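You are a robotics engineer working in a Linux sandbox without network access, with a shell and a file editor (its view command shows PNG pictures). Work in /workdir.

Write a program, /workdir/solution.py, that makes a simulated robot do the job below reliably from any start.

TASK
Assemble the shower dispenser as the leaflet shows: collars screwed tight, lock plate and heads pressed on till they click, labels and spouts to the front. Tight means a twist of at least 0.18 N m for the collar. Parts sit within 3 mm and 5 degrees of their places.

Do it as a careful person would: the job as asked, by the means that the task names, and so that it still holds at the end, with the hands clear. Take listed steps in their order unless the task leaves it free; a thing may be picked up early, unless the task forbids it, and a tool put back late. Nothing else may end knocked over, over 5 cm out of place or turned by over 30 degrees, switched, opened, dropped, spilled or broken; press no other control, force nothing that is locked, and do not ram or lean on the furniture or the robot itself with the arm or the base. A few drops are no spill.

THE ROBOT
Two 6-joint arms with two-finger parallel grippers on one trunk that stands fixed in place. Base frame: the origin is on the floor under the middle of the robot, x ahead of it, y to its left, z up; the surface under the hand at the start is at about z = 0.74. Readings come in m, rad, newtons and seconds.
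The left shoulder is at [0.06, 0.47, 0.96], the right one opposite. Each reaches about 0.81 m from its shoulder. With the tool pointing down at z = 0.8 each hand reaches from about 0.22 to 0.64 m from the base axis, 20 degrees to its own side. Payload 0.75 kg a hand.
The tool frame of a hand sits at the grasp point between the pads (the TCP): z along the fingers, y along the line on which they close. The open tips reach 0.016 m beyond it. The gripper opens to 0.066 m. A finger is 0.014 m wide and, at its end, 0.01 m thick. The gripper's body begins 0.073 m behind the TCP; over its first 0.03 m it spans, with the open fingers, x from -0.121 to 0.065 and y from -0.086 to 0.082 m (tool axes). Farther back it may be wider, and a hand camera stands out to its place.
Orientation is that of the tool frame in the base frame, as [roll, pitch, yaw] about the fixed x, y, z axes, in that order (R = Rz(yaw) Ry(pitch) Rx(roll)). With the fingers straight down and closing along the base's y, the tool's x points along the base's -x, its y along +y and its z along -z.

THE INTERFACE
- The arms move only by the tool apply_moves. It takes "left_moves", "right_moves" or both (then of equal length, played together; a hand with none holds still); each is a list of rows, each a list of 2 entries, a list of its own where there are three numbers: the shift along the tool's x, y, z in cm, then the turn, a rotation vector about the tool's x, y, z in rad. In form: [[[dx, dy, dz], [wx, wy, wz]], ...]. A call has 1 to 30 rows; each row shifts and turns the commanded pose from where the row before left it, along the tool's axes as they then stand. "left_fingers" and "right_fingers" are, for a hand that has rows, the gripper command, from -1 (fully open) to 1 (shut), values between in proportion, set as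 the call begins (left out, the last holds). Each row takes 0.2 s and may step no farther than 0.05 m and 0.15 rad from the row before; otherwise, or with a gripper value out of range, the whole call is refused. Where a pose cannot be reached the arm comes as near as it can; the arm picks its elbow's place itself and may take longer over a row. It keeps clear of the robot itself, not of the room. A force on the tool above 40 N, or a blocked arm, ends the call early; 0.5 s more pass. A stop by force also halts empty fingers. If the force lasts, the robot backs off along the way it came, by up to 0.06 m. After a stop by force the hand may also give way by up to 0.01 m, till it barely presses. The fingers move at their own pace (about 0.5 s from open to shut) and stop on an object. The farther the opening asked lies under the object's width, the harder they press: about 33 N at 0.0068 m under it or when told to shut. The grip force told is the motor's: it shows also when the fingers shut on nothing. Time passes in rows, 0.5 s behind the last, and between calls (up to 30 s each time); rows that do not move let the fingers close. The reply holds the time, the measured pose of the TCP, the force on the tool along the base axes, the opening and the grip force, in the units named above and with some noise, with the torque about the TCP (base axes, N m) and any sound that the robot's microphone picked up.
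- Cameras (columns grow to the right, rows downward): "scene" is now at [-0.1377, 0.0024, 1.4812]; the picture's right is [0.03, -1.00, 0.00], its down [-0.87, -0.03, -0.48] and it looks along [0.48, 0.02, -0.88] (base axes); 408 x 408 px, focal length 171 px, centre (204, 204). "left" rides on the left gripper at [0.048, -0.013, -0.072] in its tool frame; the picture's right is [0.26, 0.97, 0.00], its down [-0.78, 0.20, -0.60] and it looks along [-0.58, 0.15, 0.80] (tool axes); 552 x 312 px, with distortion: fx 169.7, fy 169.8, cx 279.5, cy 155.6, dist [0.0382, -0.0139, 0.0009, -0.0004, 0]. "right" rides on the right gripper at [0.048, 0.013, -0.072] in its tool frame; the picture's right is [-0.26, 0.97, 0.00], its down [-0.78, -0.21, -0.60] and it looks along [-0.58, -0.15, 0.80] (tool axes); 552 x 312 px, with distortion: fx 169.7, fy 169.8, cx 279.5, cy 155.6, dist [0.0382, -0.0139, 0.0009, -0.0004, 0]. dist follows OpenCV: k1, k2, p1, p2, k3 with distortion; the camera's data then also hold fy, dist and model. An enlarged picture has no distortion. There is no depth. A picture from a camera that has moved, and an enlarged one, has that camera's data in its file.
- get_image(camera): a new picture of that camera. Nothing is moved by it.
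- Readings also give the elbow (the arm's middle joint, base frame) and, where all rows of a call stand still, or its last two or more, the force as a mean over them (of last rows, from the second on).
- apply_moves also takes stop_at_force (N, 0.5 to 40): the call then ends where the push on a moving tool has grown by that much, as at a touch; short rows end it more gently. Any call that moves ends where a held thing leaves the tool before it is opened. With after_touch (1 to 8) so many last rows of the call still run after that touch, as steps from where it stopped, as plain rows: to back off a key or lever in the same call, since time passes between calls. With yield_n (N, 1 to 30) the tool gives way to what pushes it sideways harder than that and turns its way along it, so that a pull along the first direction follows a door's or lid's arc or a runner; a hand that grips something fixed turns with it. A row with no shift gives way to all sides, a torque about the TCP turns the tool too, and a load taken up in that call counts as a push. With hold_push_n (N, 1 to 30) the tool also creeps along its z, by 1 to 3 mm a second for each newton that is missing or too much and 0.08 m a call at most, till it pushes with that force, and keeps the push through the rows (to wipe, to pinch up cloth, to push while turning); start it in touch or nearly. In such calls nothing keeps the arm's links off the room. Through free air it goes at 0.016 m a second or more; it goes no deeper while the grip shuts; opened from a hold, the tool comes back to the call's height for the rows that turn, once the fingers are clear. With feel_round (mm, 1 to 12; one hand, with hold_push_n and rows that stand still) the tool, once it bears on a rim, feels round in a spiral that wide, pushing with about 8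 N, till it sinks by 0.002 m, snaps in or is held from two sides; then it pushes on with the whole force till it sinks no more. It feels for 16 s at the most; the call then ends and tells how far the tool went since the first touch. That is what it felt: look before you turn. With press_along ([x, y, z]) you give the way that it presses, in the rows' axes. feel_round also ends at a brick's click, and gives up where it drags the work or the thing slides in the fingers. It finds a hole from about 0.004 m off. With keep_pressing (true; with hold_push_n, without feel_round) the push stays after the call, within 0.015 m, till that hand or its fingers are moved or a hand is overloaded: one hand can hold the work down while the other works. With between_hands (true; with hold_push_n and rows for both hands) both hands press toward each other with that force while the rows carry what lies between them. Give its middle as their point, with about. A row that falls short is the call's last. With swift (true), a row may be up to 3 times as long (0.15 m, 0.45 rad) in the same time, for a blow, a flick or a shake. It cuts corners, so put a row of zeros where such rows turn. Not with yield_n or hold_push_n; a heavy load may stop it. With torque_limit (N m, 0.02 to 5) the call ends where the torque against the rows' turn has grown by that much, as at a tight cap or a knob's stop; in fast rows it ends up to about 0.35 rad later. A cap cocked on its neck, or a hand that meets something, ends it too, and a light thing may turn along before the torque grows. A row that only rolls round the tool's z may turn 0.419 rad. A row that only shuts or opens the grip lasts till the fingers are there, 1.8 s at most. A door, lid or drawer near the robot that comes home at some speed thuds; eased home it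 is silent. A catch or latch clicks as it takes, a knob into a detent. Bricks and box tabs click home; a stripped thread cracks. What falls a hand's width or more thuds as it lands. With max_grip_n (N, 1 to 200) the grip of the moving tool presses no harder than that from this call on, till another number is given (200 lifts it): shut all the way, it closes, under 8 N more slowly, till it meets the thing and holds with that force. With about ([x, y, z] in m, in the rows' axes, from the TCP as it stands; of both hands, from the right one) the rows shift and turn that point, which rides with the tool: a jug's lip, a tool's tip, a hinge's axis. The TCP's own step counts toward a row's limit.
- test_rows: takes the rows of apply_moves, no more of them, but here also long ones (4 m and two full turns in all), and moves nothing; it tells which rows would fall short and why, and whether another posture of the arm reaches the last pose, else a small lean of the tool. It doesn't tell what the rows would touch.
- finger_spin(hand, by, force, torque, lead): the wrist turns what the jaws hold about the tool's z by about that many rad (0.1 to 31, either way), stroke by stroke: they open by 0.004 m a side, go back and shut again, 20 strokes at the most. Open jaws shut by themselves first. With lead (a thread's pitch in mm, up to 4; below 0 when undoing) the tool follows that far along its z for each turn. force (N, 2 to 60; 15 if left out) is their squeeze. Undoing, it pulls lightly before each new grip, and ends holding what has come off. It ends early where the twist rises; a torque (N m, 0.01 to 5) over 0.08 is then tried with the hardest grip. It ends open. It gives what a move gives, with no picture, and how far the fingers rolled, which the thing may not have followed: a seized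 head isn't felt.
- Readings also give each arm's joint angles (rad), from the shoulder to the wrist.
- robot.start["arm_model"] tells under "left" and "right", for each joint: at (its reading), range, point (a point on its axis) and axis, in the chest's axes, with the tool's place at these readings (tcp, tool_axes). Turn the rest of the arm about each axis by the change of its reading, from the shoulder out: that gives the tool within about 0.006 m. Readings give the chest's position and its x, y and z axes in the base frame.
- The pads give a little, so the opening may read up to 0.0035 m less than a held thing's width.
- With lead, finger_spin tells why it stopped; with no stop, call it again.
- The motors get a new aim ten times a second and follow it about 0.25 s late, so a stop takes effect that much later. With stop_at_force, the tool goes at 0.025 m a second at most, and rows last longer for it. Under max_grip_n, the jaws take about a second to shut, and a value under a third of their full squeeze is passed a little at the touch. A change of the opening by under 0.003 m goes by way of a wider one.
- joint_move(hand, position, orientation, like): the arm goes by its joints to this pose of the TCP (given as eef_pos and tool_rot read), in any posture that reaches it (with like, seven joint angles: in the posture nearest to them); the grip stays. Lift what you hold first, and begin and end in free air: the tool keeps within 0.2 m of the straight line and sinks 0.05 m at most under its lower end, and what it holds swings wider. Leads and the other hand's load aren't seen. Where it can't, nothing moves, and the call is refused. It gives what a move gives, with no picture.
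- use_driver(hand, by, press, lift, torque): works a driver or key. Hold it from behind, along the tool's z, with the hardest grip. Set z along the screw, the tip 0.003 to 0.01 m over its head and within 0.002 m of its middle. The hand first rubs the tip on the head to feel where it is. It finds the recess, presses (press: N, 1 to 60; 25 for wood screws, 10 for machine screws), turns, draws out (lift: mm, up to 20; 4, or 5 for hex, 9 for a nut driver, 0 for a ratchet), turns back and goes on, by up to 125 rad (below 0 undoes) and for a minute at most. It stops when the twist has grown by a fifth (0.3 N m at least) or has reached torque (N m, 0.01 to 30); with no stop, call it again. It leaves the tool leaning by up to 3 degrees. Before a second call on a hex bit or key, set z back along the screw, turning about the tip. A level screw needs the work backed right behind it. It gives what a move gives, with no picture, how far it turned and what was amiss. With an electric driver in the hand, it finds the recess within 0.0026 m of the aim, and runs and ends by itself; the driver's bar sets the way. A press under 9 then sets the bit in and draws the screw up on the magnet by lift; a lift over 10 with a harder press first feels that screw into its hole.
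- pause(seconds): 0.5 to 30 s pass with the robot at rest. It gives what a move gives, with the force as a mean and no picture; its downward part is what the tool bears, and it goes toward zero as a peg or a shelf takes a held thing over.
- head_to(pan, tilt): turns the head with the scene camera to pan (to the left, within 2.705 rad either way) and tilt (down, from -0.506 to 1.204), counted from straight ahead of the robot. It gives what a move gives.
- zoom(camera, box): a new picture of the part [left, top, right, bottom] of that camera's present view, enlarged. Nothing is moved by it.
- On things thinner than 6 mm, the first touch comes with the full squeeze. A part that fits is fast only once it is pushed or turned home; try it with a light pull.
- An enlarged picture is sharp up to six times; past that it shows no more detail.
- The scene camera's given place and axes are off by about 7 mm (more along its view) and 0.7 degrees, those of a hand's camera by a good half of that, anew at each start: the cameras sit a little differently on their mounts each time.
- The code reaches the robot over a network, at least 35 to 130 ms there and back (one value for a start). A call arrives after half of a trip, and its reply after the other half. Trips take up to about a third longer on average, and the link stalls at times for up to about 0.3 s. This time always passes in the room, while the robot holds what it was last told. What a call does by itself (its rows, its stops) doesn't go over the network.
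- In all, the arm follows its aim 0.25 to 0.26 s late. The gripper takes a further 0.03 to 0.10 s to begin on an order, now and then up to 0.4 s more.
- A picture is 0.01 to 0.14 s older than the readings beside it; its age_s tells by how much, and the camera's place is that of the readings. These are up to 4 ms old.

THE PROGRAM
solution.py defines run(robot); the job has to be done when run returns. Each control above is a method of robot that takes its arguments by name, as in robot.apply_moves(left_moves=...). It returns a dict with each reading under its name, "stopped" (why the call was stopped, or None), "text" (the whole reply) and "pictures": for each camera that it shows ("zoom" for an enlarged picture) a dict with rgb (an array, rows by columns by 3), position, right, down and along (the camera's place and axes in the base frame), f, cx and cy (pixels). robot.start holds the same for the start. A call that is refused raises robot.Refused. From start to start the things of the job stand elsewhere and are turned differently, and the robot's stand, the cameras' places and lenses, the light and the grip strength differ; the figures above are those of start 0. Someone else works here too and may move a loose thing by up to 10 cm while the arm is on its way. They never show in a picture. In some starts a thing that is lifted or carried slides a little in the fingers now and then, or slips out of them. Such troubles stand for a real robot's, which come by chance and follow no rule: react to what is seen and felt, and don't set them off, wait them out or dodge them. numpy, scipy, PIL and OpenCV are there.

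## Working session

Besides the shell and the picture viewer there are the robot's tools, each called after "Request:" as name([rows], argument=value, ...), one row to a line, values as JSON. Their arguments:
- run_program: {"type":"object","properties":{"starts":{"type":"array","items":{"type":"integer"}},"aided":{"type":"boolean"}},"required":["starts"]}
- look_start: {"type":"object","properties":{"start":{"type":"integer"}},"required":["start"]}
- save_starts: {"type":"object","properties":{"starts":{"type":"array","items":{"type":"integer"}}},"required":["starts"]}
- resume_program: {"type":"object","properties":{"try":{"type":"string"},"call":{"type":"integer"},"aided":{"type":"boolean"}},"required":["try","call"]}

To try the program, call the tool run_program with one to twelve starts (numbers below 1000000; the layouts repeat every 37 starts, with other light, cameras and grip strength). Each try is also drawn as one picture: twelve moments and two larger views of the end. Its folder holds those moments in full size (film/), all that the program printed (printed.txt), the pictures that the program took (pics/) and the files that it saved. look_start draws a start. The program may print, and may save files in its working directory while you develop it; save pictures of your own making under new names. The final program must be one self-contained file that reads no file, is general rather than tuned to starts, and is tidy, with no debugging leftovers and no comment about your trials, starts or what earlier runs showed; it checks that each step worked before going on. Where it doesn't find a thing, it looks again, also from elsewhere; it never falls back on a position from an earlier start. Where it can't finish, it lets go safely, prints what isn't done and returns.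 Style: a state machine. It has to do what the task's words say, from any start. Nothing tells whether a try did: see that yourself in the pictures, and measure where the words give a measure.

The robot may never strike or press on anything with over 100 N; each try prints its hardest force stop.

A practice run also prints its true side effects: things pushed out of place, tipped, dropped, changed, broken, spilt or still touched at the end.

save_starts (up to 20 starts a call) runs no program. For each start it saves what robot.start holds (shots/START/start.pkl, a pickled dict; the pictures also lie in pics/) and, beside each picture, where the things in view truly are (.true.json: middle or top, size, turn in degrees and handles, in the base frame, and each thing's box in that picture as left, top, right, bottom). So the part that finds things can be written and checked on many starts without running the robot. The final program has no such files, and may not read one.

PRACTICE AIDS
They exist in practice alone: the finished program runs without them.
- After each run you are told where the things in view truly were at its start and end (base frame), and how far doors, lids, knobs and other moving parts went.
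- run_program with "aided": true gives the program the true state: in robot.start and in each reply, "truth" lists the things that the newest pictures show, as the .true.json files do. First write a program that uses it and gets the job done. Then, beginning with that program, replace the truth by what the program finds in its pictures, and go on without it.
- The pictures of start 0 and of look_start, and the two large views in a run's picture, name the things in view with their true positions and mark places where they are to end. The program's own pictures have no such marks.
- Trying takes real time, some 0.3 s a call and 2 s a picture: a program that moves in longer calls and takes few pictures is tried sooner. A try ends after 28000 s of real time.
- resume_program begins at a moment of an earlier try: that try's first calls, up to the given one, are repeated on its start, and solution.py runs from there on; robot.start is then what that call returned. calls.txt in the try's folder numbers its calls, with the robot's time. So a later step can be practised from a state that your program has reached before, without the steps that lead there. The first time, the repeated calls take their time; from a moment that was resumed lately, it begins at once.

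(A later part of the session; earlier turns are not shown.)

```bash
cd /workdir && wc -l src/*.py && cat src/a_geom.py src/b_view.py
```

```text
   240 src/a_geom.py
   251 src/b_view.py
    46 src/c_arm.py
   222 src/d_arm.py
   121 src/e_models.py
   298 src/f_things.py
   313 src/g_world.py
   359 src/h_plan.py
   350 src/i_skills.py
   224 src/j_job.py
  2424 total
from itertools import permutations, product

import numpy as np
import cv2
from scipy.linalg import block_diag
from scipy.spatial import ConvexHull
from scipy.spatial.transform import Rotation

# ---------------------------------------------------------------- rigid motions (4 x 4 matrices; m, rad)

MM = 0.001
DEG = np.pi / 180
X, Y, Z = np.eye(3)
RANDOM = np.random.default_rng(0)


def vec(*values):
    return np.array(values, float)


def dot(a, b):
    return np.einsum('...i,...i', a, b)


def length(v):
    return np.sqrt(dot(v, v))


def unit(v):
    return v / np.maximum(length(v), 1e-12)[..., None]


def turn(rotvecs):
    rotvecs = np.array(rotvecs, float)
    return Rotation.from_rotvec(rotvecs.reshape(-1, 3)).as_matrix().reshape(rotvecs.shape + (3,))


def rotvec(R):
    return Rotation.from_matrix(R.reshape(-1, 3, 3)).as_rotvec().reshape(R.shape[:-1])


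def frame(R=np.eye(3), p=(0, 0, 0)):
    T = np.zeros(np.broadcast_shapes(np.shape(R)[:-2], np.shape(p)[:-1]) + (4, 4))
    T[..., :3, :3], T[..., :3, 3], T[..., 3, 3] = R, p, 1
    return T


def shift(x=0.0, y=0.0, z=0.0):
    return frame(p=np.stack(np.broadcast_arrays(x, y, z), -1))


def spin(axis, angle):
    return frame(turn(np.multiply.outer(angle, axis)))


def inv(T):
    R = np.swapaxes(T[..., :3, :3], -1, -2)
    return frame(R, -(R @ T[..., :3, 3:])[..., 0])


def carry(T, points):
    """Points taken through one pose, or through each of an array of poses."""
    if T.ndim == 2:
        return np.asarray(points) @ T[:3, :3].T + T[:3, 3]
    return points @ np.swapaxes(T[..., :3, :3], -1, -2) + T[..., None, :3, 3]


def nudged(T, step):
    """A pose shifted and turned about its own origin by a six-vector, given in the outer axes."""
    return frame(turn(step[..., 3:]) @ T[..., :3, :3], T[..., :3, 3] + step[..., :3])


def offset(A, B):
    """The six-vector by which A is nudged to B."""
    R = B[..., :3, :3] @ np.swapaxes(A[..., :3, :3], -1, -2)
    return np.concatenate([B[..., :3, 3] - A[..., :3, 3], rotvec(R)], -1)


def wrap(angle, period=2 * np.pi):
    return (angle + period / 2) % period - period / 2


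def heading(T):
    return np.arctan2(T[..., 1, 0], T[..., 0, 0])


def lean(T):
    return np.arccos(np.clip(T[..., 2, 2], -1, 1))


def spread(*deviations):
    """A covariance from deviations in mm (three) and degrees (three)."""
    return np.diag((vec(*deviations) * np.repeat([MM, DEG], 3)) ** 2)


def scatter(covariance, count):
    return RANDOM.standard_normal((count, 6)) @ np.linalg.cholesky(covariance).T


# ---------------------------------------------------------------- shapes: sampled edges and convex solids


class Solid:
    def __init__(self, corners):
        self.corners = corners
        self.planes = np.unique(np.round(ConvexHull(corners).equations, 7), axis=0)
        self.middle = (corners.min(0) + corners.max(0)) / 2
        self.radius = length(corners - self.middle).max()

    def span(self, starts, rays, grow=0.0):
        """Where the lines start + t * ray enter and leave; they miss where the first is the greater."""
        normals = self.planes[:, :3]
        rate = normals @ np.atleast_2d(rays).T + 1e-9
        at = (grow - normals @ np.atleast_2d(starts).T - self.planes[:, 3:]) / rate
        return np.where(rate < 0, at, -np.inf).max(0), np.where(rate > 0, at, np.inf).min(0)


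class Shape:
    """A rigid thing, given in mm. Each edge sample has a point, a tangent, two axes across it, in those axes the
    normals of the faces that meet there, a rounding radius, a side (for round flanks) and its edge's number."""

    def __init__(self, pitch=2.0):
        self.pitch = pitch
        self.table = np.zeros((0, 19), np.float32)
        self.solids = []

    def add(self, P, T, N1, N2, radius=0.0, side=0):
        n, number = len(P), self.table[-1, -1] + 1 if len(self.table) else 0
        U = unit(np.cross(T, vec(0.48, 0.6, 0.64)))
        V = np.cross(T, U)
        vectors = [np.broadcast_to(c, (n, 3)) for c in (P * MM, T, U, V)]
        numbers = [np.broadcast_to(c, n) for c in (dot(N1, U), dot(N1, V), dot(N2, U), dot(N2, V), radius * MM, side, number)]
        self.table = np.vstack([self.table, np.column_stack(vectors + numbers)]).astype(np.float32)

    def line(self, a, b, n1=Z, n2=Z, radius=0.0, side=0):
        a, b = vec(*a), vec(*b)
        n = max(3, int(length(b - a) / self.pitch + 0.5))
        s = (np.arange(n) + 0.5) / n
        if np.ndim(radius):
            radius = radius[0] + s * (radius[1] - radius[0])
        self.add(a + s[:, None] * (b - a), unit(b - a), n1, n2, radius, side)

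    def loop(self, corners, normal=Z):
        for a, b in zip(corners, np.roll(corners, 1, 0)):
            self.line(a, b, normal, normal)

    def ring(self, x, y, z, r, up=1, out=1, radius=0.0):
        n = max(16, int(2 * np.pi * r / self.pitch + 0.5))
        for quarter in np.array_split(2 * np.pi * (np.arange(n) + 0.5) / n, 4):
            radial = np.c_[np.cos(quarter), np.sin(quarter), 0 * quarter]
            P = vec(x, y, z - up * radius) + (r - out * radius) * radial
            self.add(P, np.cross(Z, radial), up * Z, out * radial, radius)

    def solid(self, corners):
        self.solids.append(Solid(np.asarray(corners, float) * MM))

    def box(self, lo, hi, radius=0.0, edges='tbv'):
        """Edges: t on top, b at the bottom, v upright."""
        ends = np.array([lo, hi], float)
        core = ends + [[radius], [-radius]]
        for k in range(3):
            i, j = (k + 1) % 3, (k + 2) % 3
            for si, sj in np.ndindex(2, 2):
                a, b = core.copy()
                a[i] = b[i] = core[si, i]
                a[j] = b[j] = core[sj, j]
                if ('v' if k == 2 else 't' if a[2] == core[1, 2] else 'b') in edges:
                    self.line(a, b, np.eye(3)[i] * (2 * si - 1), np.eye(3)[j] * (2 * sj - 1), radius)
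        ends += [[0.35 * radius], [-0.35 * radius]]
        self.solid([ends[list(corner), [0, 1, 2]] for corner in np.ndindex(2, 2, 2)])

    def drum(self, x, y, r, z0, z1, radius=0.0, edges='tbv', top=None):
        """An upright cylinder, or a cone where the top's radius is given."""
        top = r if top is None else top
        if 't' in edges:
            self.ring(x, y, z1, top, 1, radius=radius)
        if 'b' in edges:
            self.ring(x, y, z0, r, -1, radius=radius)
        if 'v' in edges:
            for side in (1, -1):
                self.line((x, y, z0 + radius), (x, y, z1 - radius), radius=(r, top), side=side)
        cut = 0.35 * radius
        self.solid([[x + (q - cut) * np.cos(t), y + (q - cut) * np.sin(t), z]
                    for q, z in ((r, z0 + cut), (top, z1 - cut)) for t in np.arange(12) * np.pi / 6])

    def outline(self, eye, index=slice(None)):
        """Points and tangents of the edges as an eye (or each of many eyes) sees them, and which of them face it."""
        table, eye = self.table[index], eye.astype(np.float32)
        P, T, U, V = np.split(table[:, :12], 4, 1)
        u1, v1, u2, v2, radius, side = table[:, 12:18].T
        u, v = eye @ U.T - dot(P, U), eye @ V.T - dot(P, V)
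        far = np.hypot(u, v) + 1e-9
        s = np.minimum(radius / far, 1)
        out = np.where(side != 0, side, np.sign(u * (v1 + v2) - v * (u1 + u2))) * np.sqrt(1 - s * s)
        P = P + (radius / far * (s * u - out * v))[..., None] * U + (radius / far * (s * v + out * u))[..., None] * V
        a, b = u * u1 + v * v1 - radius, u * u2 + v * v2 - radius
        return P, T, np.where(side != 0, s < 0.9, np.where(radius > 0, a * b < 0, (a > 0) | (b > 0)))

    def ranges(self, eye, rays, grow):
        """How far each ray from an eye goes till it meets one of the solids, grown by so much."""
        far = np.full(len(rays), 9.0)
        to = np.array([solid.middle for solid in self.solids]) - eye
        radii = np.array([solid.radius for solid in self.solids]) + 2 * abs(grow)
        close = (to @ rays.T) ** 2 > (dot(to, to) - radii ** 2)[:, None]
        for k in np.flatnonzero(close.any(1)):
            enter, leave = self.solids[k].span(eye, rays[close[k]], grow)
            far[close[k]] = np.minimum(far[close[k]], np.where(np.maximum(enter, 0) < leave, enter, 9.0))
        return far

    def outside(self, P):
        """How far each point lies outside the solids (below zero: inside)."""
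        flat = P.reshape(-1, 3).T
        depths = [(solid.planes[:, :3] @ flat + solid.planes[:, 3:]).max(0) for solid in self.solids]
        return np.min(depths, 0).reshape(P.shape[:-1])

    def corners(self):
        return np.vstack([solid.corners for solid in self.solids])


class Body:
    """A shape with a pose, in the world or riding on another body."""

    def __init__(self, shape=None, local=np.eye(4), parent=None, blur=-0.3 * MM):
        self.shape, self.local, self.parent = shape, local, parent
        self.blur = blur

    @property
    def pose(self):
        return self.base @ self.local

    @property
    def base(self):
        return np.eye(4) if self.parent is None else self.parent.pose

    def rides(self, other):
        return self is other or (self.parent is not None and self.parent.rides(other))

    def attach(self, parent):
        pose, self.parent = self.pose, parent
        self.local = inv(self.base) @ pose
# ---------------------------------------------------------------- pictures, and the fitting of bodies to them


def sample(image, uv):
    flat = np.asarray(uv, np.float32).reshape(-1, 2)
    padded = np.zeros((len(flat) // 1024 + 1, 1024, 2), np.float32)
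    padded.reshape(-1, 2)[:len(flat)] = flat
    out = cv2.remap(image, padded, None, cv2.INTER_LINEAR, borderMode=cv2.BORDER_REPLICATE)
    return out.reshape(-1, *image.shape[2:])[:len(flat)].reshape(*np.shape(uv)[:-1], *image.shape[2:])


def grain(image, faint):
    """The direction of the edges at each pixel as a doubled angle, about of unit length where they are clear."""
    gx, gy = (np.atleast_3d(cv2.Sobel(image, cv2.CV_32F, i, 1 - i, scale=1 / 8)) for i in (1, 0))
    xx, xy, yy = (gx * gx).sum(2), (gx * gy).sum(2), (gy * gy).sum(2)
    return np.dstack([xx - yy, 2 * xy]) / (xx + yy + faint ** 2)[..., None]


def doubled(direction):
    """The doubled angle of the normal to a direction in the picture."""
    x, y = direction[..., 0], direction[..., 1]
    return np.stack([y * y - x * x, -2 * x * y], -1) / (x * x + y * y + 1e-12)[..., None]


def ranges(bodies, eye, rays):
    """How far each ray from an eye goes till it meets one of the bodies."""
    far = np.full(len(rays), 9.0)
    for body in bodies:
        pose = body.pose
        far = np.minimum(far, body.shape.ranges((eye - pose[:3, 3]) @ pose[:3, :3], rays @ pose[:3, :3], body.blur))
    return far


class View:
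    """One picture with its lens; the camera is a body whose axes are right, down and along."""

    def __init__(self, picture, camera):
        self.camera = camera
        self.rgb = np.ascontiguousarray(picture['rgb'], np.uint8)
        self.size = vec(*self.rgb.shape[1::-1])
        self.f = vec(picture['f'], picture.get('fy', picture['f']))
        self.c = vec(picture['cx'], picture['cy']) - 0.5
        self.dist = vec(*picture.get('dist', np.zeros(5)))
        axes = np.array([picture['right'], picture['down'], picture['along']], float).T
        self.told = frame(turn(rotvec(axes)), picture['position'])
        self.smooth = cv2.GaussianBlur(self.rgb.astype(np.float32), (0, 0), 0.7)
        self.maps = {}

    def pixels(self, Q):
        """Where points, given in the camera's axes, show."""
        depth = np.maximum(Q[..., 2], 1e-3)
        x, y = Q[..., 0] / depth, Q[..., 1] / depth
        if self.dist.any():
            k1, k2, p1, p2, k3 = self.dist.tolist()
            r2 = np.minimum(x * x + y * y, 4.0)
            k = 1 + r2 * (k1 + r2 * (k2 + r2 * k3))
            x, y = x * k + 2 * p1 * x * y + p2 * (r2 + 2 * x * x), y * k + p1 * (r2 + 2 * y * y) + 2 * p2 * x * y
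        (fx, fy), (cx, cy) = self.f.tolist(), self.c.tolist()
        return np.stack([x * fx + cx, y * fy + cy], -1)

    def project(self, P):
        return self.pixels(carry(inv(self.camera.pose), P))

    def rays(self, uv):
        K = np.array([[self.f[0], 0, self.c[0]], [0, self.f[1], self.c[1]], [0, 0, 1]])
        q = cv2.undistortPoints(np.asarray(uv, float).reshape(-1, 1, 2), K, self.dist).reshape(-1, 2)
        return unit(np.c_[q, np.ones(len(q))]) @ self.camera.pose[:3, :3].T

    def holds(self, uv, border=3):
        half = (self.size - 1) / 2
        return (np.abs(uv[..., 0] - half[0]) < half[0] - border) & (np.abs(uv[..., 1] - half[1]) < half[1] - border)

    def sees(self, P, bodies):
        """Which points of the world lie in the picture and behind none of the bodies."""
        Q = carry(inv(self.camera.pose), P)
        seen = self.holds(self.pixels(Q)) & (length(Q[:, :2]) < 1.9 * Q[:, 2])
        eye = self.camera.pose[:3, 3]
        seen[seen] = length(P[seen] - eye) < ranges(bodies, eye, unit(P[seen] - eye))
        return seen

    def edges(self, blur):
        if 'edges' not in self.maps:
            self.maps['edges'] = grain(np.log(self.smooth + 25), 0.05)
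        if blur not in self.maps:
            self.maps[blur] = cv2.GaussianBlur(self.maps['edges'], (0, 0), blur) * max(1.0, blur / 1.5)
        return self.maps[blur]

    def find_edges(self, uv, normal, reach):
        """Looks along each normal for the likeliest edge: how far off it is (px) and how clear (0 to 1)."""
        n = int(np.ceil(reach.max())) + 2
        steps = np.arange(-n, n + 1.0)
        line = uv[:, None] + steps[:, None] * normal[:, None]
        along = 1.5 * np.c_[normal[:, 1], -normal[:, 0]][:, None]
        profile = sum(sample(self.smooth, line + k * along) for k in (-1, 0, 1)) / 3
        rise = (profile[:, 2:] - profile[:, :-2]) / 2
        slope = length(rise)
        left, mid, right = slope[:, :-2], slope[:, 1:-1], slope[:, 2:]
        place = steps[2:-2] + np.clip((left - right) / (2 * np.minimum(left - 2 * mid + right, -1e-9)), -0.5, 0.5)
        contrast = length(rise[:, 1:-1] / (profile[:, 2:-2] + 25))
        clear = contrast ** 2 / (contrast ** 2 + 0.04 ** 2)
        merit = ((mid >= left) & (mid > right)) * clear * contrast ** 0.3 * np.exp(-(place / reach[:, None]) ** 2)
        best = np.arange(len(uv)), merit.argmax(1)
        return place[best], clear[best] * (merit[best] > 0)


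class Trace:
    """The edge samples of some bodies that one view shows, a few pixels apart."""

    def __init__(self, view, bodies, blockers, apart=4):
        self.view, self.bodies = view, bodies
        eye = view.camera.pose[:3, 3]
        self.index = [slice(None)] * len(bodies)
        P, T, facing, owner, edge = self.points()
        number = np.concatenate([np.arange(len(body.shape.table)) for body in bodies])
        keep = np.flatnonzero(facing & (np.abs(dot(unit(P - eye), T)) < 0.985) & view.sees(P, []))
        cell = (view.project(P[keep]) // apart) @ vec(1, 1000)
        keep = keep[np.unique(edge[keep] * 1e6 + cell, return_index=True)[1]]
        keep = np.sort(keep[view.sees(P[keep], blockers)])
        self.index = [number[keep[owner[keep] == k]] for k in range(len(bodies))]
        self.owner, self.edge = owner[keep], np.unique(edge[keep], return_inverse=True)[1]
        self.count = len(keep)

    def points(self):
        parts = []
        for k, (body, index) in enumerate(zip(self.bodies, self.index)):
            pose = body.pose
            P, T, facing = body.shape.outline(carry(inv(pose), self.view.camera.pose[:3, 3]), index)
            edge = body.shape.table[index, -1] + 1000 * k
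            parts.append((carry(pose, P), T @ pose[:3, :3].T, facing, np.full(len(P), k), edge))
        return [np.concatenate(column) for column in zip(*parts)]

    def project(self):
        """Sets the samples' places, their normals in the picture, and how they move along those."""
        self.P, T = self.points()[:2]
        self.uv = self.view.project(self.P)
        slopes = np.stack([self.view.project(self.P + 1e-5 * axis) - self.uv for axis in (X, Y, Z)], -1) / 1e-5
        along = unit(np.einsum('nij,nj->ni', slopes, T))
        self.normal = np.c_[-along[:, 1], along[:, 0]]
        self.pull = np.einsum('ni,nij->nj', self.normal, slopes)

    def sense(self, mover):
        """For each sample: 1 if it moves with a body, -1 if the camera does, 0 if both or neither do."""
        return vec(*[body.rides(mover) for body in self.bodies])[self.owner] - self.view.camera.rides(mover)

    def jacobian(self, mover):
        R = mover.base[:3, :3]
        arms = self.P - mover.pose[:3, 3]
        return self.sense(mover)[:, None] * np.c_[self.pull @ R, np.cross(arms, self.pull) @ R]


def trace_all(views, bodies, blockers, apart=4):
    traces = [Trace(view, bodies, blockers, apart) for view in views]
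    return [trace for trace in traces if trace.count]


def fit(views, bodies, blockers, priors, reaches=(2.0, 1.4, 1.0, 0.7, 0.5, 0.4, 0.4)):
    """Moves the bodies named in priors (body: (pose, covariance)) till the edges of all bodies lie on those of
    the pictures, which are sought within each of the reaches (mm) in turn. Gives the covariance of each."""
    weight = block_diag(*[np.linalg.inv(covariance) for _, covariance in priors.values()])
    for k, reach in enumerate(reaches):
        if k % 4 == 0:
            traces = trace_all(views, bodies, blockers)
        A = weight.copy()
        b = weight @ np.concatenate([offset(body.local, pose) for body, (pose, _) in priors.items()])
        for trace in traces:
            trace.project()
            scale = length(trace.pull) * MM
            window = np.clip(reach * (scale + 1.5), 1.3, 9)
            off, clear = trace.view.find_edges(trace.uv, trace.normal, window)
            w = clear / (1 + (2 * off / window) ** 2) ** 2
            w /= 0.4 ** 2 + np.bincount(trace.edge, w)[trace.edge] * (0.2 ** 2 + (0.15 * scale) ** 2)
            J = np.hstack([trace.jacobian(body) for body in priors])
            A += J.T @ (J * w[:, None])
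            b += J.T @ (w * off)
        for body, step in zip(priors, np.linalg.solve(A, b).reshape(-1, 6)):
            body.local = nudged(body.local, step)
    covariance = np.linalg.inv(A)
    return {body: covariance[6 * k:6 * k + 6, 6 * k:6 * k + 6] for k, body in enumerate(priors)}


def support(views, bodies, blockers, evenly=False):
    """The share of the bodies' visible edges that the pictures bear out, and the number of samples seen. Taken evenly,
    it is low unless edges of all directions are borne out, so that a mere stripe does not pass for a part."""
    marks, ways = [np.zeros(0)], [np.zeros((0, 2))]
    for trace in trace_all(views, bodies, blockers):
        trace.project()
        near = 0.8 + 0.25 * length(trace.pull) * MM
        off, clear = trace.view.find_edges(trace.uv, trace.normal, 2 * near)
        ways.append(doubled(trace.normal[:, ::-1] * (1, -1)))
        along = dot(unit(sample(trace.view.edges(0.7), trace.uv + off[:, None] * trace.normal)), ways[-1])
        marks.append(np.sqrt(clear) * np.exp(-(off / near) ** 4) * (along > 0.6))
    marks, angles = np.concatenate(marks), np.arange(8) * np.pi / 4
    share = marks.sum() / (len(marks) + 5)
    if evenly:
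        weights = np.maximum(np.vstack(ways) @ [np.cos(angles), np.sin(angles)] + 0.3, 0)
        share = min(share, 1.25 * np.min((marks @ weights + 3 * share) / (weights.sum(0) + 3)))
    return share, len(marks)


def scan(view, group, poses, blur):
    """How well the edges of a group of bodies agree at the best of many poses of the first (of nearly one turn),
    and that pose."""
    usual = poses[len(poses) // 2]
    bodies = [Body(body.shape, usual @ inv(group[0].pose) @ body.pose) for body in group]
    P, T = Trace(view, bodies, bodies, 6).points()[:2]
    ways = doubled(view.project(P + MM * T) - view.project(P))
    uv = view.pixels(carry((inv(view.camera.pose) @ poses @ inv(usual)).astype(np.float32), P.astype(np.float32)))
    merit = np.einsum('nmi,mi,nm->n', sample(view.edges(blur), uv), ways, view.holds(uv)) / (len(P) + 10)
    return merit.max(), poses[merit.argmax()]


def climb(merit, trials, vary, keep, children):
    """Keeps the best trials and lets each give way to the best of its children."""
    parents = trials[np.argsort(-merit(trials))[:keep]]
    brood = vary(np.repeat(parents, children, 0))
    brood[::children] = parents
    best = merit(brood).reshape(len(parents), children).argmax(1)
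    return brood[np.arange(len(parents)) * children + best]


def seek(views, bodies, blockers, mover, covariance):
    """Tries many poses of one body within a covariance, and leaves it at the one whose edges agree best."""
    traces = trace_all(views, bodies, blockers, 7)
    for trace in traces:
        trace.project()
    J = np.vstack([np.zeros((1, 6))] + [trace.jacobian(mover) for trace in traces])
    moved = np.count_nonzero(J.any(1))
    if moved < 8:
        return
    H, weight = J.T @ J / moved, np.linalg.inv(covariance)
    start, base, back = mover.local, mover.base, inv(mover.pose)

    def merit(steps):
        move = base @ nudged(start, steps) @ back
        total = -0.006 * np.sum(steps @ weight * steps, 1)
        for trace in traces:
            view, pick = trace.view, np.flatnonzero(trace.sense(mover))[::moved // 250 + 1]
            to_camera = inv(view.camera.pose) @ (inv(move) if view.camera.rides(mover) else move)
            uv = view.pixels(carry(to_camera.astype(np.float32), trace.P[pick].astype(np.float32)))
            ways = doubled(trace.normal[pick, ::-1] * (1, -1))
            total += np.einsum('nmi,mi->n', sample(view.edges(blur), uv), ways) * (moved // 250 + 1) / moved
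        return total

    wide = np.sqrt(np.trace(H @ covariance))
    steps = np.vstack([np.zeros(6), scatter(1.5 * covariance, int(np.clip(20 * wide ** 2, 60, 3000)))])
    for pixels, keep in ((6, 40), (4, 24), (3, 16), (2, 10), (1.4, 6), (1, 4), (0.7, 2)):
        if pixels < 1.2 * max(wide, 1):
            blur = float(np.clip(round(0.7 * pixels), 1, 4))
            near = np.linalg.inv(4 * weight + H * 6 / pixels ** 2)
            steps = climb(merit, steps, lambda s: s + scatter(near, len(s)), keep, 30)
    mover.local = nudged(start, steps[merit(steps).argmax()])
```

```bash
cd /workdir && cat src/c_arm.py src/d_arm.py
```

```text
# ---------------------------------------------------------------- the arms' kinematics

DOWN = np.diag([-1.0, 1.0, -1.0])
UPPER_ARM, UPPER_BEND, FOREARM, HAND = np.hypot(0.3, 0.06), np.arctan2(0.06, 0.3), 0.3, 0.2
JOINT_LOW = vec(-2.6, -1.2, 0.36, -2.8, 0.3, -2.98)
JOINT_HIGH = vec(2.6, 1.19, 2.75, 2.8, 2.12, 2.98)
JOINT_AXES = (2, 1, 1, 2, 1, 2)
LINKS = np.array([[0, 0, 0], [0.06, 0, 0.3], [0, 0, FOREARM], [0, 0, 0], [0, 0, 0], [0, 0, HAND]])


def about(axis, angle):
    """Rotation matrices about a coordinate axis, for any array of angles."""
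    i, j = (axis + 1) % 3, (axis + 2) % 3
    R = np.zeros(np.shape(angle) + (3, 3))
    R[..., axis, axis] = 1
    R[..., i, i] = R[..., j, j] = np.cos(angle)
    R[..., j, i] = np.sin(angle)
    R[..., i, j] = -R[..., j, i]
    return R


def forward(q):
    """The tool's pose from the shoulder, and each joint's place and axis, for any array of postures."""
    R, p = np.eye(3), np.zeros(q.shape[:-1] + (3,))
    places, axes = [], []
    for j, axis in enumerate(JOINT_AXES):
        R = R @ about(axis, q[..., j])
        places.append(p)
        axes.append(R[..., axis])
        p = p + R @ LINKS[j]
    return frame(R, p), np.stack(places, -2), np.stack(axes, -2)


def backward(T):
    """The postures for tool poses given from the shoulder, and how far inside the joints' limits they lie."""
    wrist = T[..., :3, 3] - HAND * T[..., :3, 2]
    far = length(wrist)
    bend = np.arccos(np.clip((far ** 2 - UPPER_ARM ** 2 - FOREARM ** 2) / (2 * UPPER_ARM * FOREARM), -1, 1))
    swing = np.arctan2(wrist[..., 1], wrist[..., 0])
    lift = (np.arccos(wrist[..., 2] / far) - UPPER_BEND
            - np.arctan2(FOREARM * np.sin(bend), UPPER_ARM + FOREARM * np.cos(bend)))
    elbow = bend + UPPER_BEND
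    R = np.swapaxes(about(2, swing) @ about(1, lift + elbow), -1, -2) @ T[..., :3, :3]
    q = np.stack([swing, lift, elbow, np.arctan2(R[..., 1, 2], R[..., 0, 2]),
                  np.arccos(np.clip(R[..., 2, 2], -1, 1)), np.arctan2(R[..., 2, 1], -R[..., 2, 0])], -1)
    return q, (np.minimum(q - JOINT_LOW, JOINT_HIGH - q) * vec(1, 3, 1, 1, 1, 1)).min(-1)
# ---------------------------------------------------------------- one arm: where it truly is, and how to move it

STILL = [[0.0, 0.0, 0.0], [0.0, 0.0, 0.0]]
OPEN = 66 * MM
STIFFNESS = vec(260, 260, 260, 60, 80, 20)


class Trouble(Exception):
    """A step did not work out."""


class Drift:
    """How far the tool lies from where the motors read it: a Gaussian process over the arm's postures, made of
    offsets of the mount, the joints and the tool, of sag, and of a local rest."""

    SIZES = np.r_[[9 * MM] * 3, [0.7 * DEG] * 3, [0.5 * DEG] * 6, [3 * MM] * 3, [2.5 * DEG] * 3, [1.5 * DEG] * 3]
    LOCAL = spread(1.5, 1.5, 1.5, 0.5, 0.5, 0.5)

    def __init__(self):
        self.postures, self.errors, self.noise = np.zeros((0, 6)), np.zeros((0, 6)), []
        self.basis, self.weights, self.precision = np.zeros((0, len(self.SIZES))), np.zeros(0), np.zeros((0, 0))

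    def terms(self, q):
        T, places, axes = forward(q)
        R, p = T[..., :3, :3], T[..., :3, 3]
        eye, zero = np.broadcast_to(np.eye(3), R.shape), np.zeros(R.shape)
        joints = np.concatenate([np.cross(axes, p[..., None, :] - places), axes], -1)
        Rt = np.swapaxes(R, -1, -2)
        rows = [np.concatenate([eye, zero], -1), np.concatenate([np.cross(eye, p[..., None, :]), eye], -1), joints,
                np.concatenate([Rt, zero], -1), np.concatenate([zero, Rt], -1),
                joints[..., [1, 2, 4], :] * joints[..., [1, 2, 4], 2:3]]
        return np.swapaxes(np.concatenate(rows, -2), -1, -2) * self.SIZES

    def kinship(self, q):
        return np.exp(-length((q[..., None, :] - self.postures) * vec(1, 1, 1, 0.6, 0.6, 0.4)) / 0.7)

    def learn(self, q, error, noise):
        """The newest sighting is taken at its word, as the things around were placed by it too."""
        self.postures, self.errors = np.vstack([self.postures, q])[-60:], np.vstack([self.errors, error])[-60:]
        self.noise = [older + self.LOCAL * 0.004 for older in self.noise[-59:]] + [noise]
        self.basis = np.vstack(self.terms(self.postures))
        K = self.basis @ self.basis.T + np.kron(self.kinship(self.postures), self.LOCAL)
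        K += block_diag(*self.noise[:-1], 0.02 * noise)
        self.precision = np.linalg.inv(K)
        self.weights = self.precision @ self.errors.ravel()

    def mean(self, q):
        return (self.terms(q) @ (self.basis.T @ self.weights)
                + self.kinship(q) @ self.weights.reshape(-1, 6) @ self.LOCAL)

    def doubt(self, q):
        terms = self.terms(q)
        link = terms @ self.basis.T + np.kron(self.kinship(q), self.LOCAL)
        return terms @ terms.T + 1.02 * self.LOCAL - link @ self.precision @ link.T


class Arm:
    """Poses are those of the real tool in the board's frame; postures are what the motors read."""

    def __init__(self, robot, side):
        self.robot, self.side = robot, side
        self.sign = 1 if side == 'left' else -1
        chest = frame(np.array(robot.start['chest axes']).T, robot.start['chest position'])
        self.shoulder = shift(*carry(chest, robot.start['arm_model'][side]['point'][1]))
        self.mount = self.shoulder
        self.parking = backward(frame(turn(self.sign * 20 * DEG * Z) @ DOWN, (0.14, self.sign * 0.11, 0.16)))[0]
        self.drift = Drift()
        self.tool = Body()
        self.camera = Body(parent=self.tool)
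        self.fingers = [Body(finger_shape(k), parent=self.tool, blur=2 * MM) for k in (-1, 1)]
        self.calibrated, self.attempts, self.mountings = False, 0, []
        self.shut, self.held_width, self.clicks = False, 0.0, 0
        self.read(robot.start)
        self.aim = self.q
        self.camera.local = inv(self.told) @ View(robot.start['pictures'][side], None).told

    def read(self, reply):
        R = Rotation.from_euler('xyz', reply[self.side + '_tool_rot']).as_matrix()
        self.locate(frame(R, reply[self.side + '_eef_pos']))
        self.width = reply[self.side + '_width']
        for finger, k in zip(self.fingers, (-1, 1)):
            finger.local = shift(y=k * self.width / 2)
        self.reply = reply

    def read_camera(self, told):
        """The camera's place in a picture is a later reading of the tool's pose than that of the last move."""
        self.mountings.append(inv(self.told) @ told)
        first = self.mountings[0]
        self.locate(told @ inv(nudged(first, np.median(offset(first, np.array(self.mountings)), 0))))

    def locate(self, told):
        self.told = told
        self.q = backward(inv(self.shoulder) @ told)[0]
        self.tool.local = self.pose()

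    @property
    def parked(self):
        return np.abs(self.q - self.parking).max() < 0.1

    @property
    def twist(self):
        """The torque against a clockwise turn about the fingers' axis."""
        return -self.told[:3, 2] @ self.reply[self.side + '_moment']

    def pose(self, q=None):
        q = self.q if q is None else q
        return self.mount @ nudged(forward(q)[0], self.drift.mean(q))

    def posture(self, T, rounds=3):
        T = inv(self.mount) @ T
        q, room = backward(T)
        for _ in range(rounds):
            q, room = backward(nudged(T, -self.drift.mean(q)))
        return q, room

    @staticmethod
    def play(q):
        """Half the band in which friction holds each joint still; the shoulder's grows with its load."""
        reach = length(forward(q)[0][:2, 3])
        return vec(1.8, 26 * reach, 6.0, 2.0, 3.2, 2.0) * 1e-3

    def follow(self, path, width=None, touch=False, wait=0, **options):
        """Plays a list of postures. Each joint is aimed beyond its goal by its play, so that it gets there.
        Where the tool may touch something, all that is left of the way is counted as wound up in the joints."""
        aims, start, last, slack = [self.aim], self.q, self.q, self.aim - self.q
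        for q in path:
            moves = np.abs(q - last) > 0.8e-3
            slack = np.where(moves, np.sign(q - last) * self.play(q), slack)
            if len(aims) == 1 and len(path) > 1:
                aims.append(last + slack)
            last = np.where(moves, q, last)
            aims.append(last + slack)
        rows = self.rows(aims) + [STILL] * wait
        for i in range(0, len(rows), 30):
            if self.call(rows[i:i + 30], width, **options)['stopped']:
                return False
        self.aim = aims[-1]
        if not touch:
            play = self.play(self.q)
            self.aim = self.q + np.where(np.abs(self.q - start) > 2.5e-3, slack, np.clip(self.aim - self.q, -play, play))
        return True

    @staticmethod
    def rows(aims):
        aims = np.vstack(aims[:1] + [np.linspace(a, b, int(np.abs(b - a).max() / 0.5) + 2)[1:] for a, b in zip(aims, aims[1:])])
        rows, poses = [], forward(aims)[0]
        for A, B in zip(poses, poses[1:]):
            step = offset(np.eye(4), inv(A) @ B)
            n = int(max(length(step[:3]) / 0.049, length(step[3:]) / 0.148)) + 1
            rows += [[(100 / n * turn(-step[3:] * i / n) @ step[:3]).tolist(), (step[3:] / n).tolist()] for i in range(n)]
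        return rows

    def call(self, rows, width=None, **options):
        options[self.side + '_moves'] = rows
        if width is not None:
            options[self.side + '_fingers'] = float(np.clip(1 - 2 * width / OPEN, -1, 1))
            self.shut, self.held_width = width == 0, 0.0
        self.read(self.robot.apply_moves(**options))
        heard = self.reply['text'].partition('heard:')[2].partition('\n')[0]
        self.clicks += 'snap' in heard or 'click' in heard
        if self.reply['stopped']:
            self.aim = self.q
        if self.width < self.held_width - 3.5 * MM:
            self.held_width = self.width
            raise Trouble('the part has slipped in the %s hand' % self.side)
        return self.reply

    def grip(self, width):
        """Shuts the fingers, and tells whether they hold something of that width."""
        self.call([STILL] * 4, 0.0, max_grip_n=200)
        self.held_width = self.width
        return abs(self.width - width + 1.5 * MM) < 4 * MM

    def open(self, width):
        self.call([STILL] * 3, width)

    def line(self, goal, step=8 * MM):
        """The postures along a straight way from here to a pose."""
        here = self.pose()
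        way = offset(here, goal)
        n = int(max(length(way[:3]) / step, length(way[3:]) / 0.1)) + 1
        return self.posture(nudged(here, way * np.arange(1, n + 1)[:, None] / n))

    def glide(self, goal, **options):
        path, play = self.line(goal)
        if play.min() < -0.05 or np.abs(np.diff(np.vstack([self.q, path]), axis=0)).max() > 0.7:
            return False
        return self.follow(path, **options)

    def press(self, most):
        """Presses straight down, harder and harder, till something clicks; then eases off. Tells whether it did."""
        clicks, start = self.clicks, self.q
        tool, places, axes = forward(start)
        give = -np.cross(axes, tool[:3, 3] - places)[:, 2] / STIFFNESS
        for force in np.arange(6, most, 4):
            if self.clicks > clicks or length(vec(*self.reply[self.side + '_ft_force'])) > 32:
                break
            if not self.follow([start + force * give], touch=True, wait=1):
                break
        self.call(self.rows([self.aim, self.q]))
        self.aim = self.q
        return self.clicks > clicks

    def feel(self):
        """Feels round for a hole under a held part that bears on its rim."""
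        self.call([STILL] * 2, hold_push_n=12, feel_round=4, press_along=(-self.pose()[2, :3]).tolist())
        self.aim = self.q

    def miss(self, goal, point=(0, 0, 0)):
        """What is left to go: the shift of a point that rides with the tool, and the turn."""
        here = self.pose()
        return carry(goal, point) - carry(here, point), offset(here, goal)[3:]

    def settle(self, goal, point=(0, 0, 0), across=1.0 * MM, height=1.5 * MM, angle=0.8 * DEG, tries=8):
        for _ in range(tries):
            away, askew = self.miss(goal, point)
            if length(away[:2]) < across and abs(away[2]) < height and length(askew) < angle:
                return True
            q, room = self.posture(goal)
            if room < -0.08 or not self.follow([q]):
                return False
        return False
```

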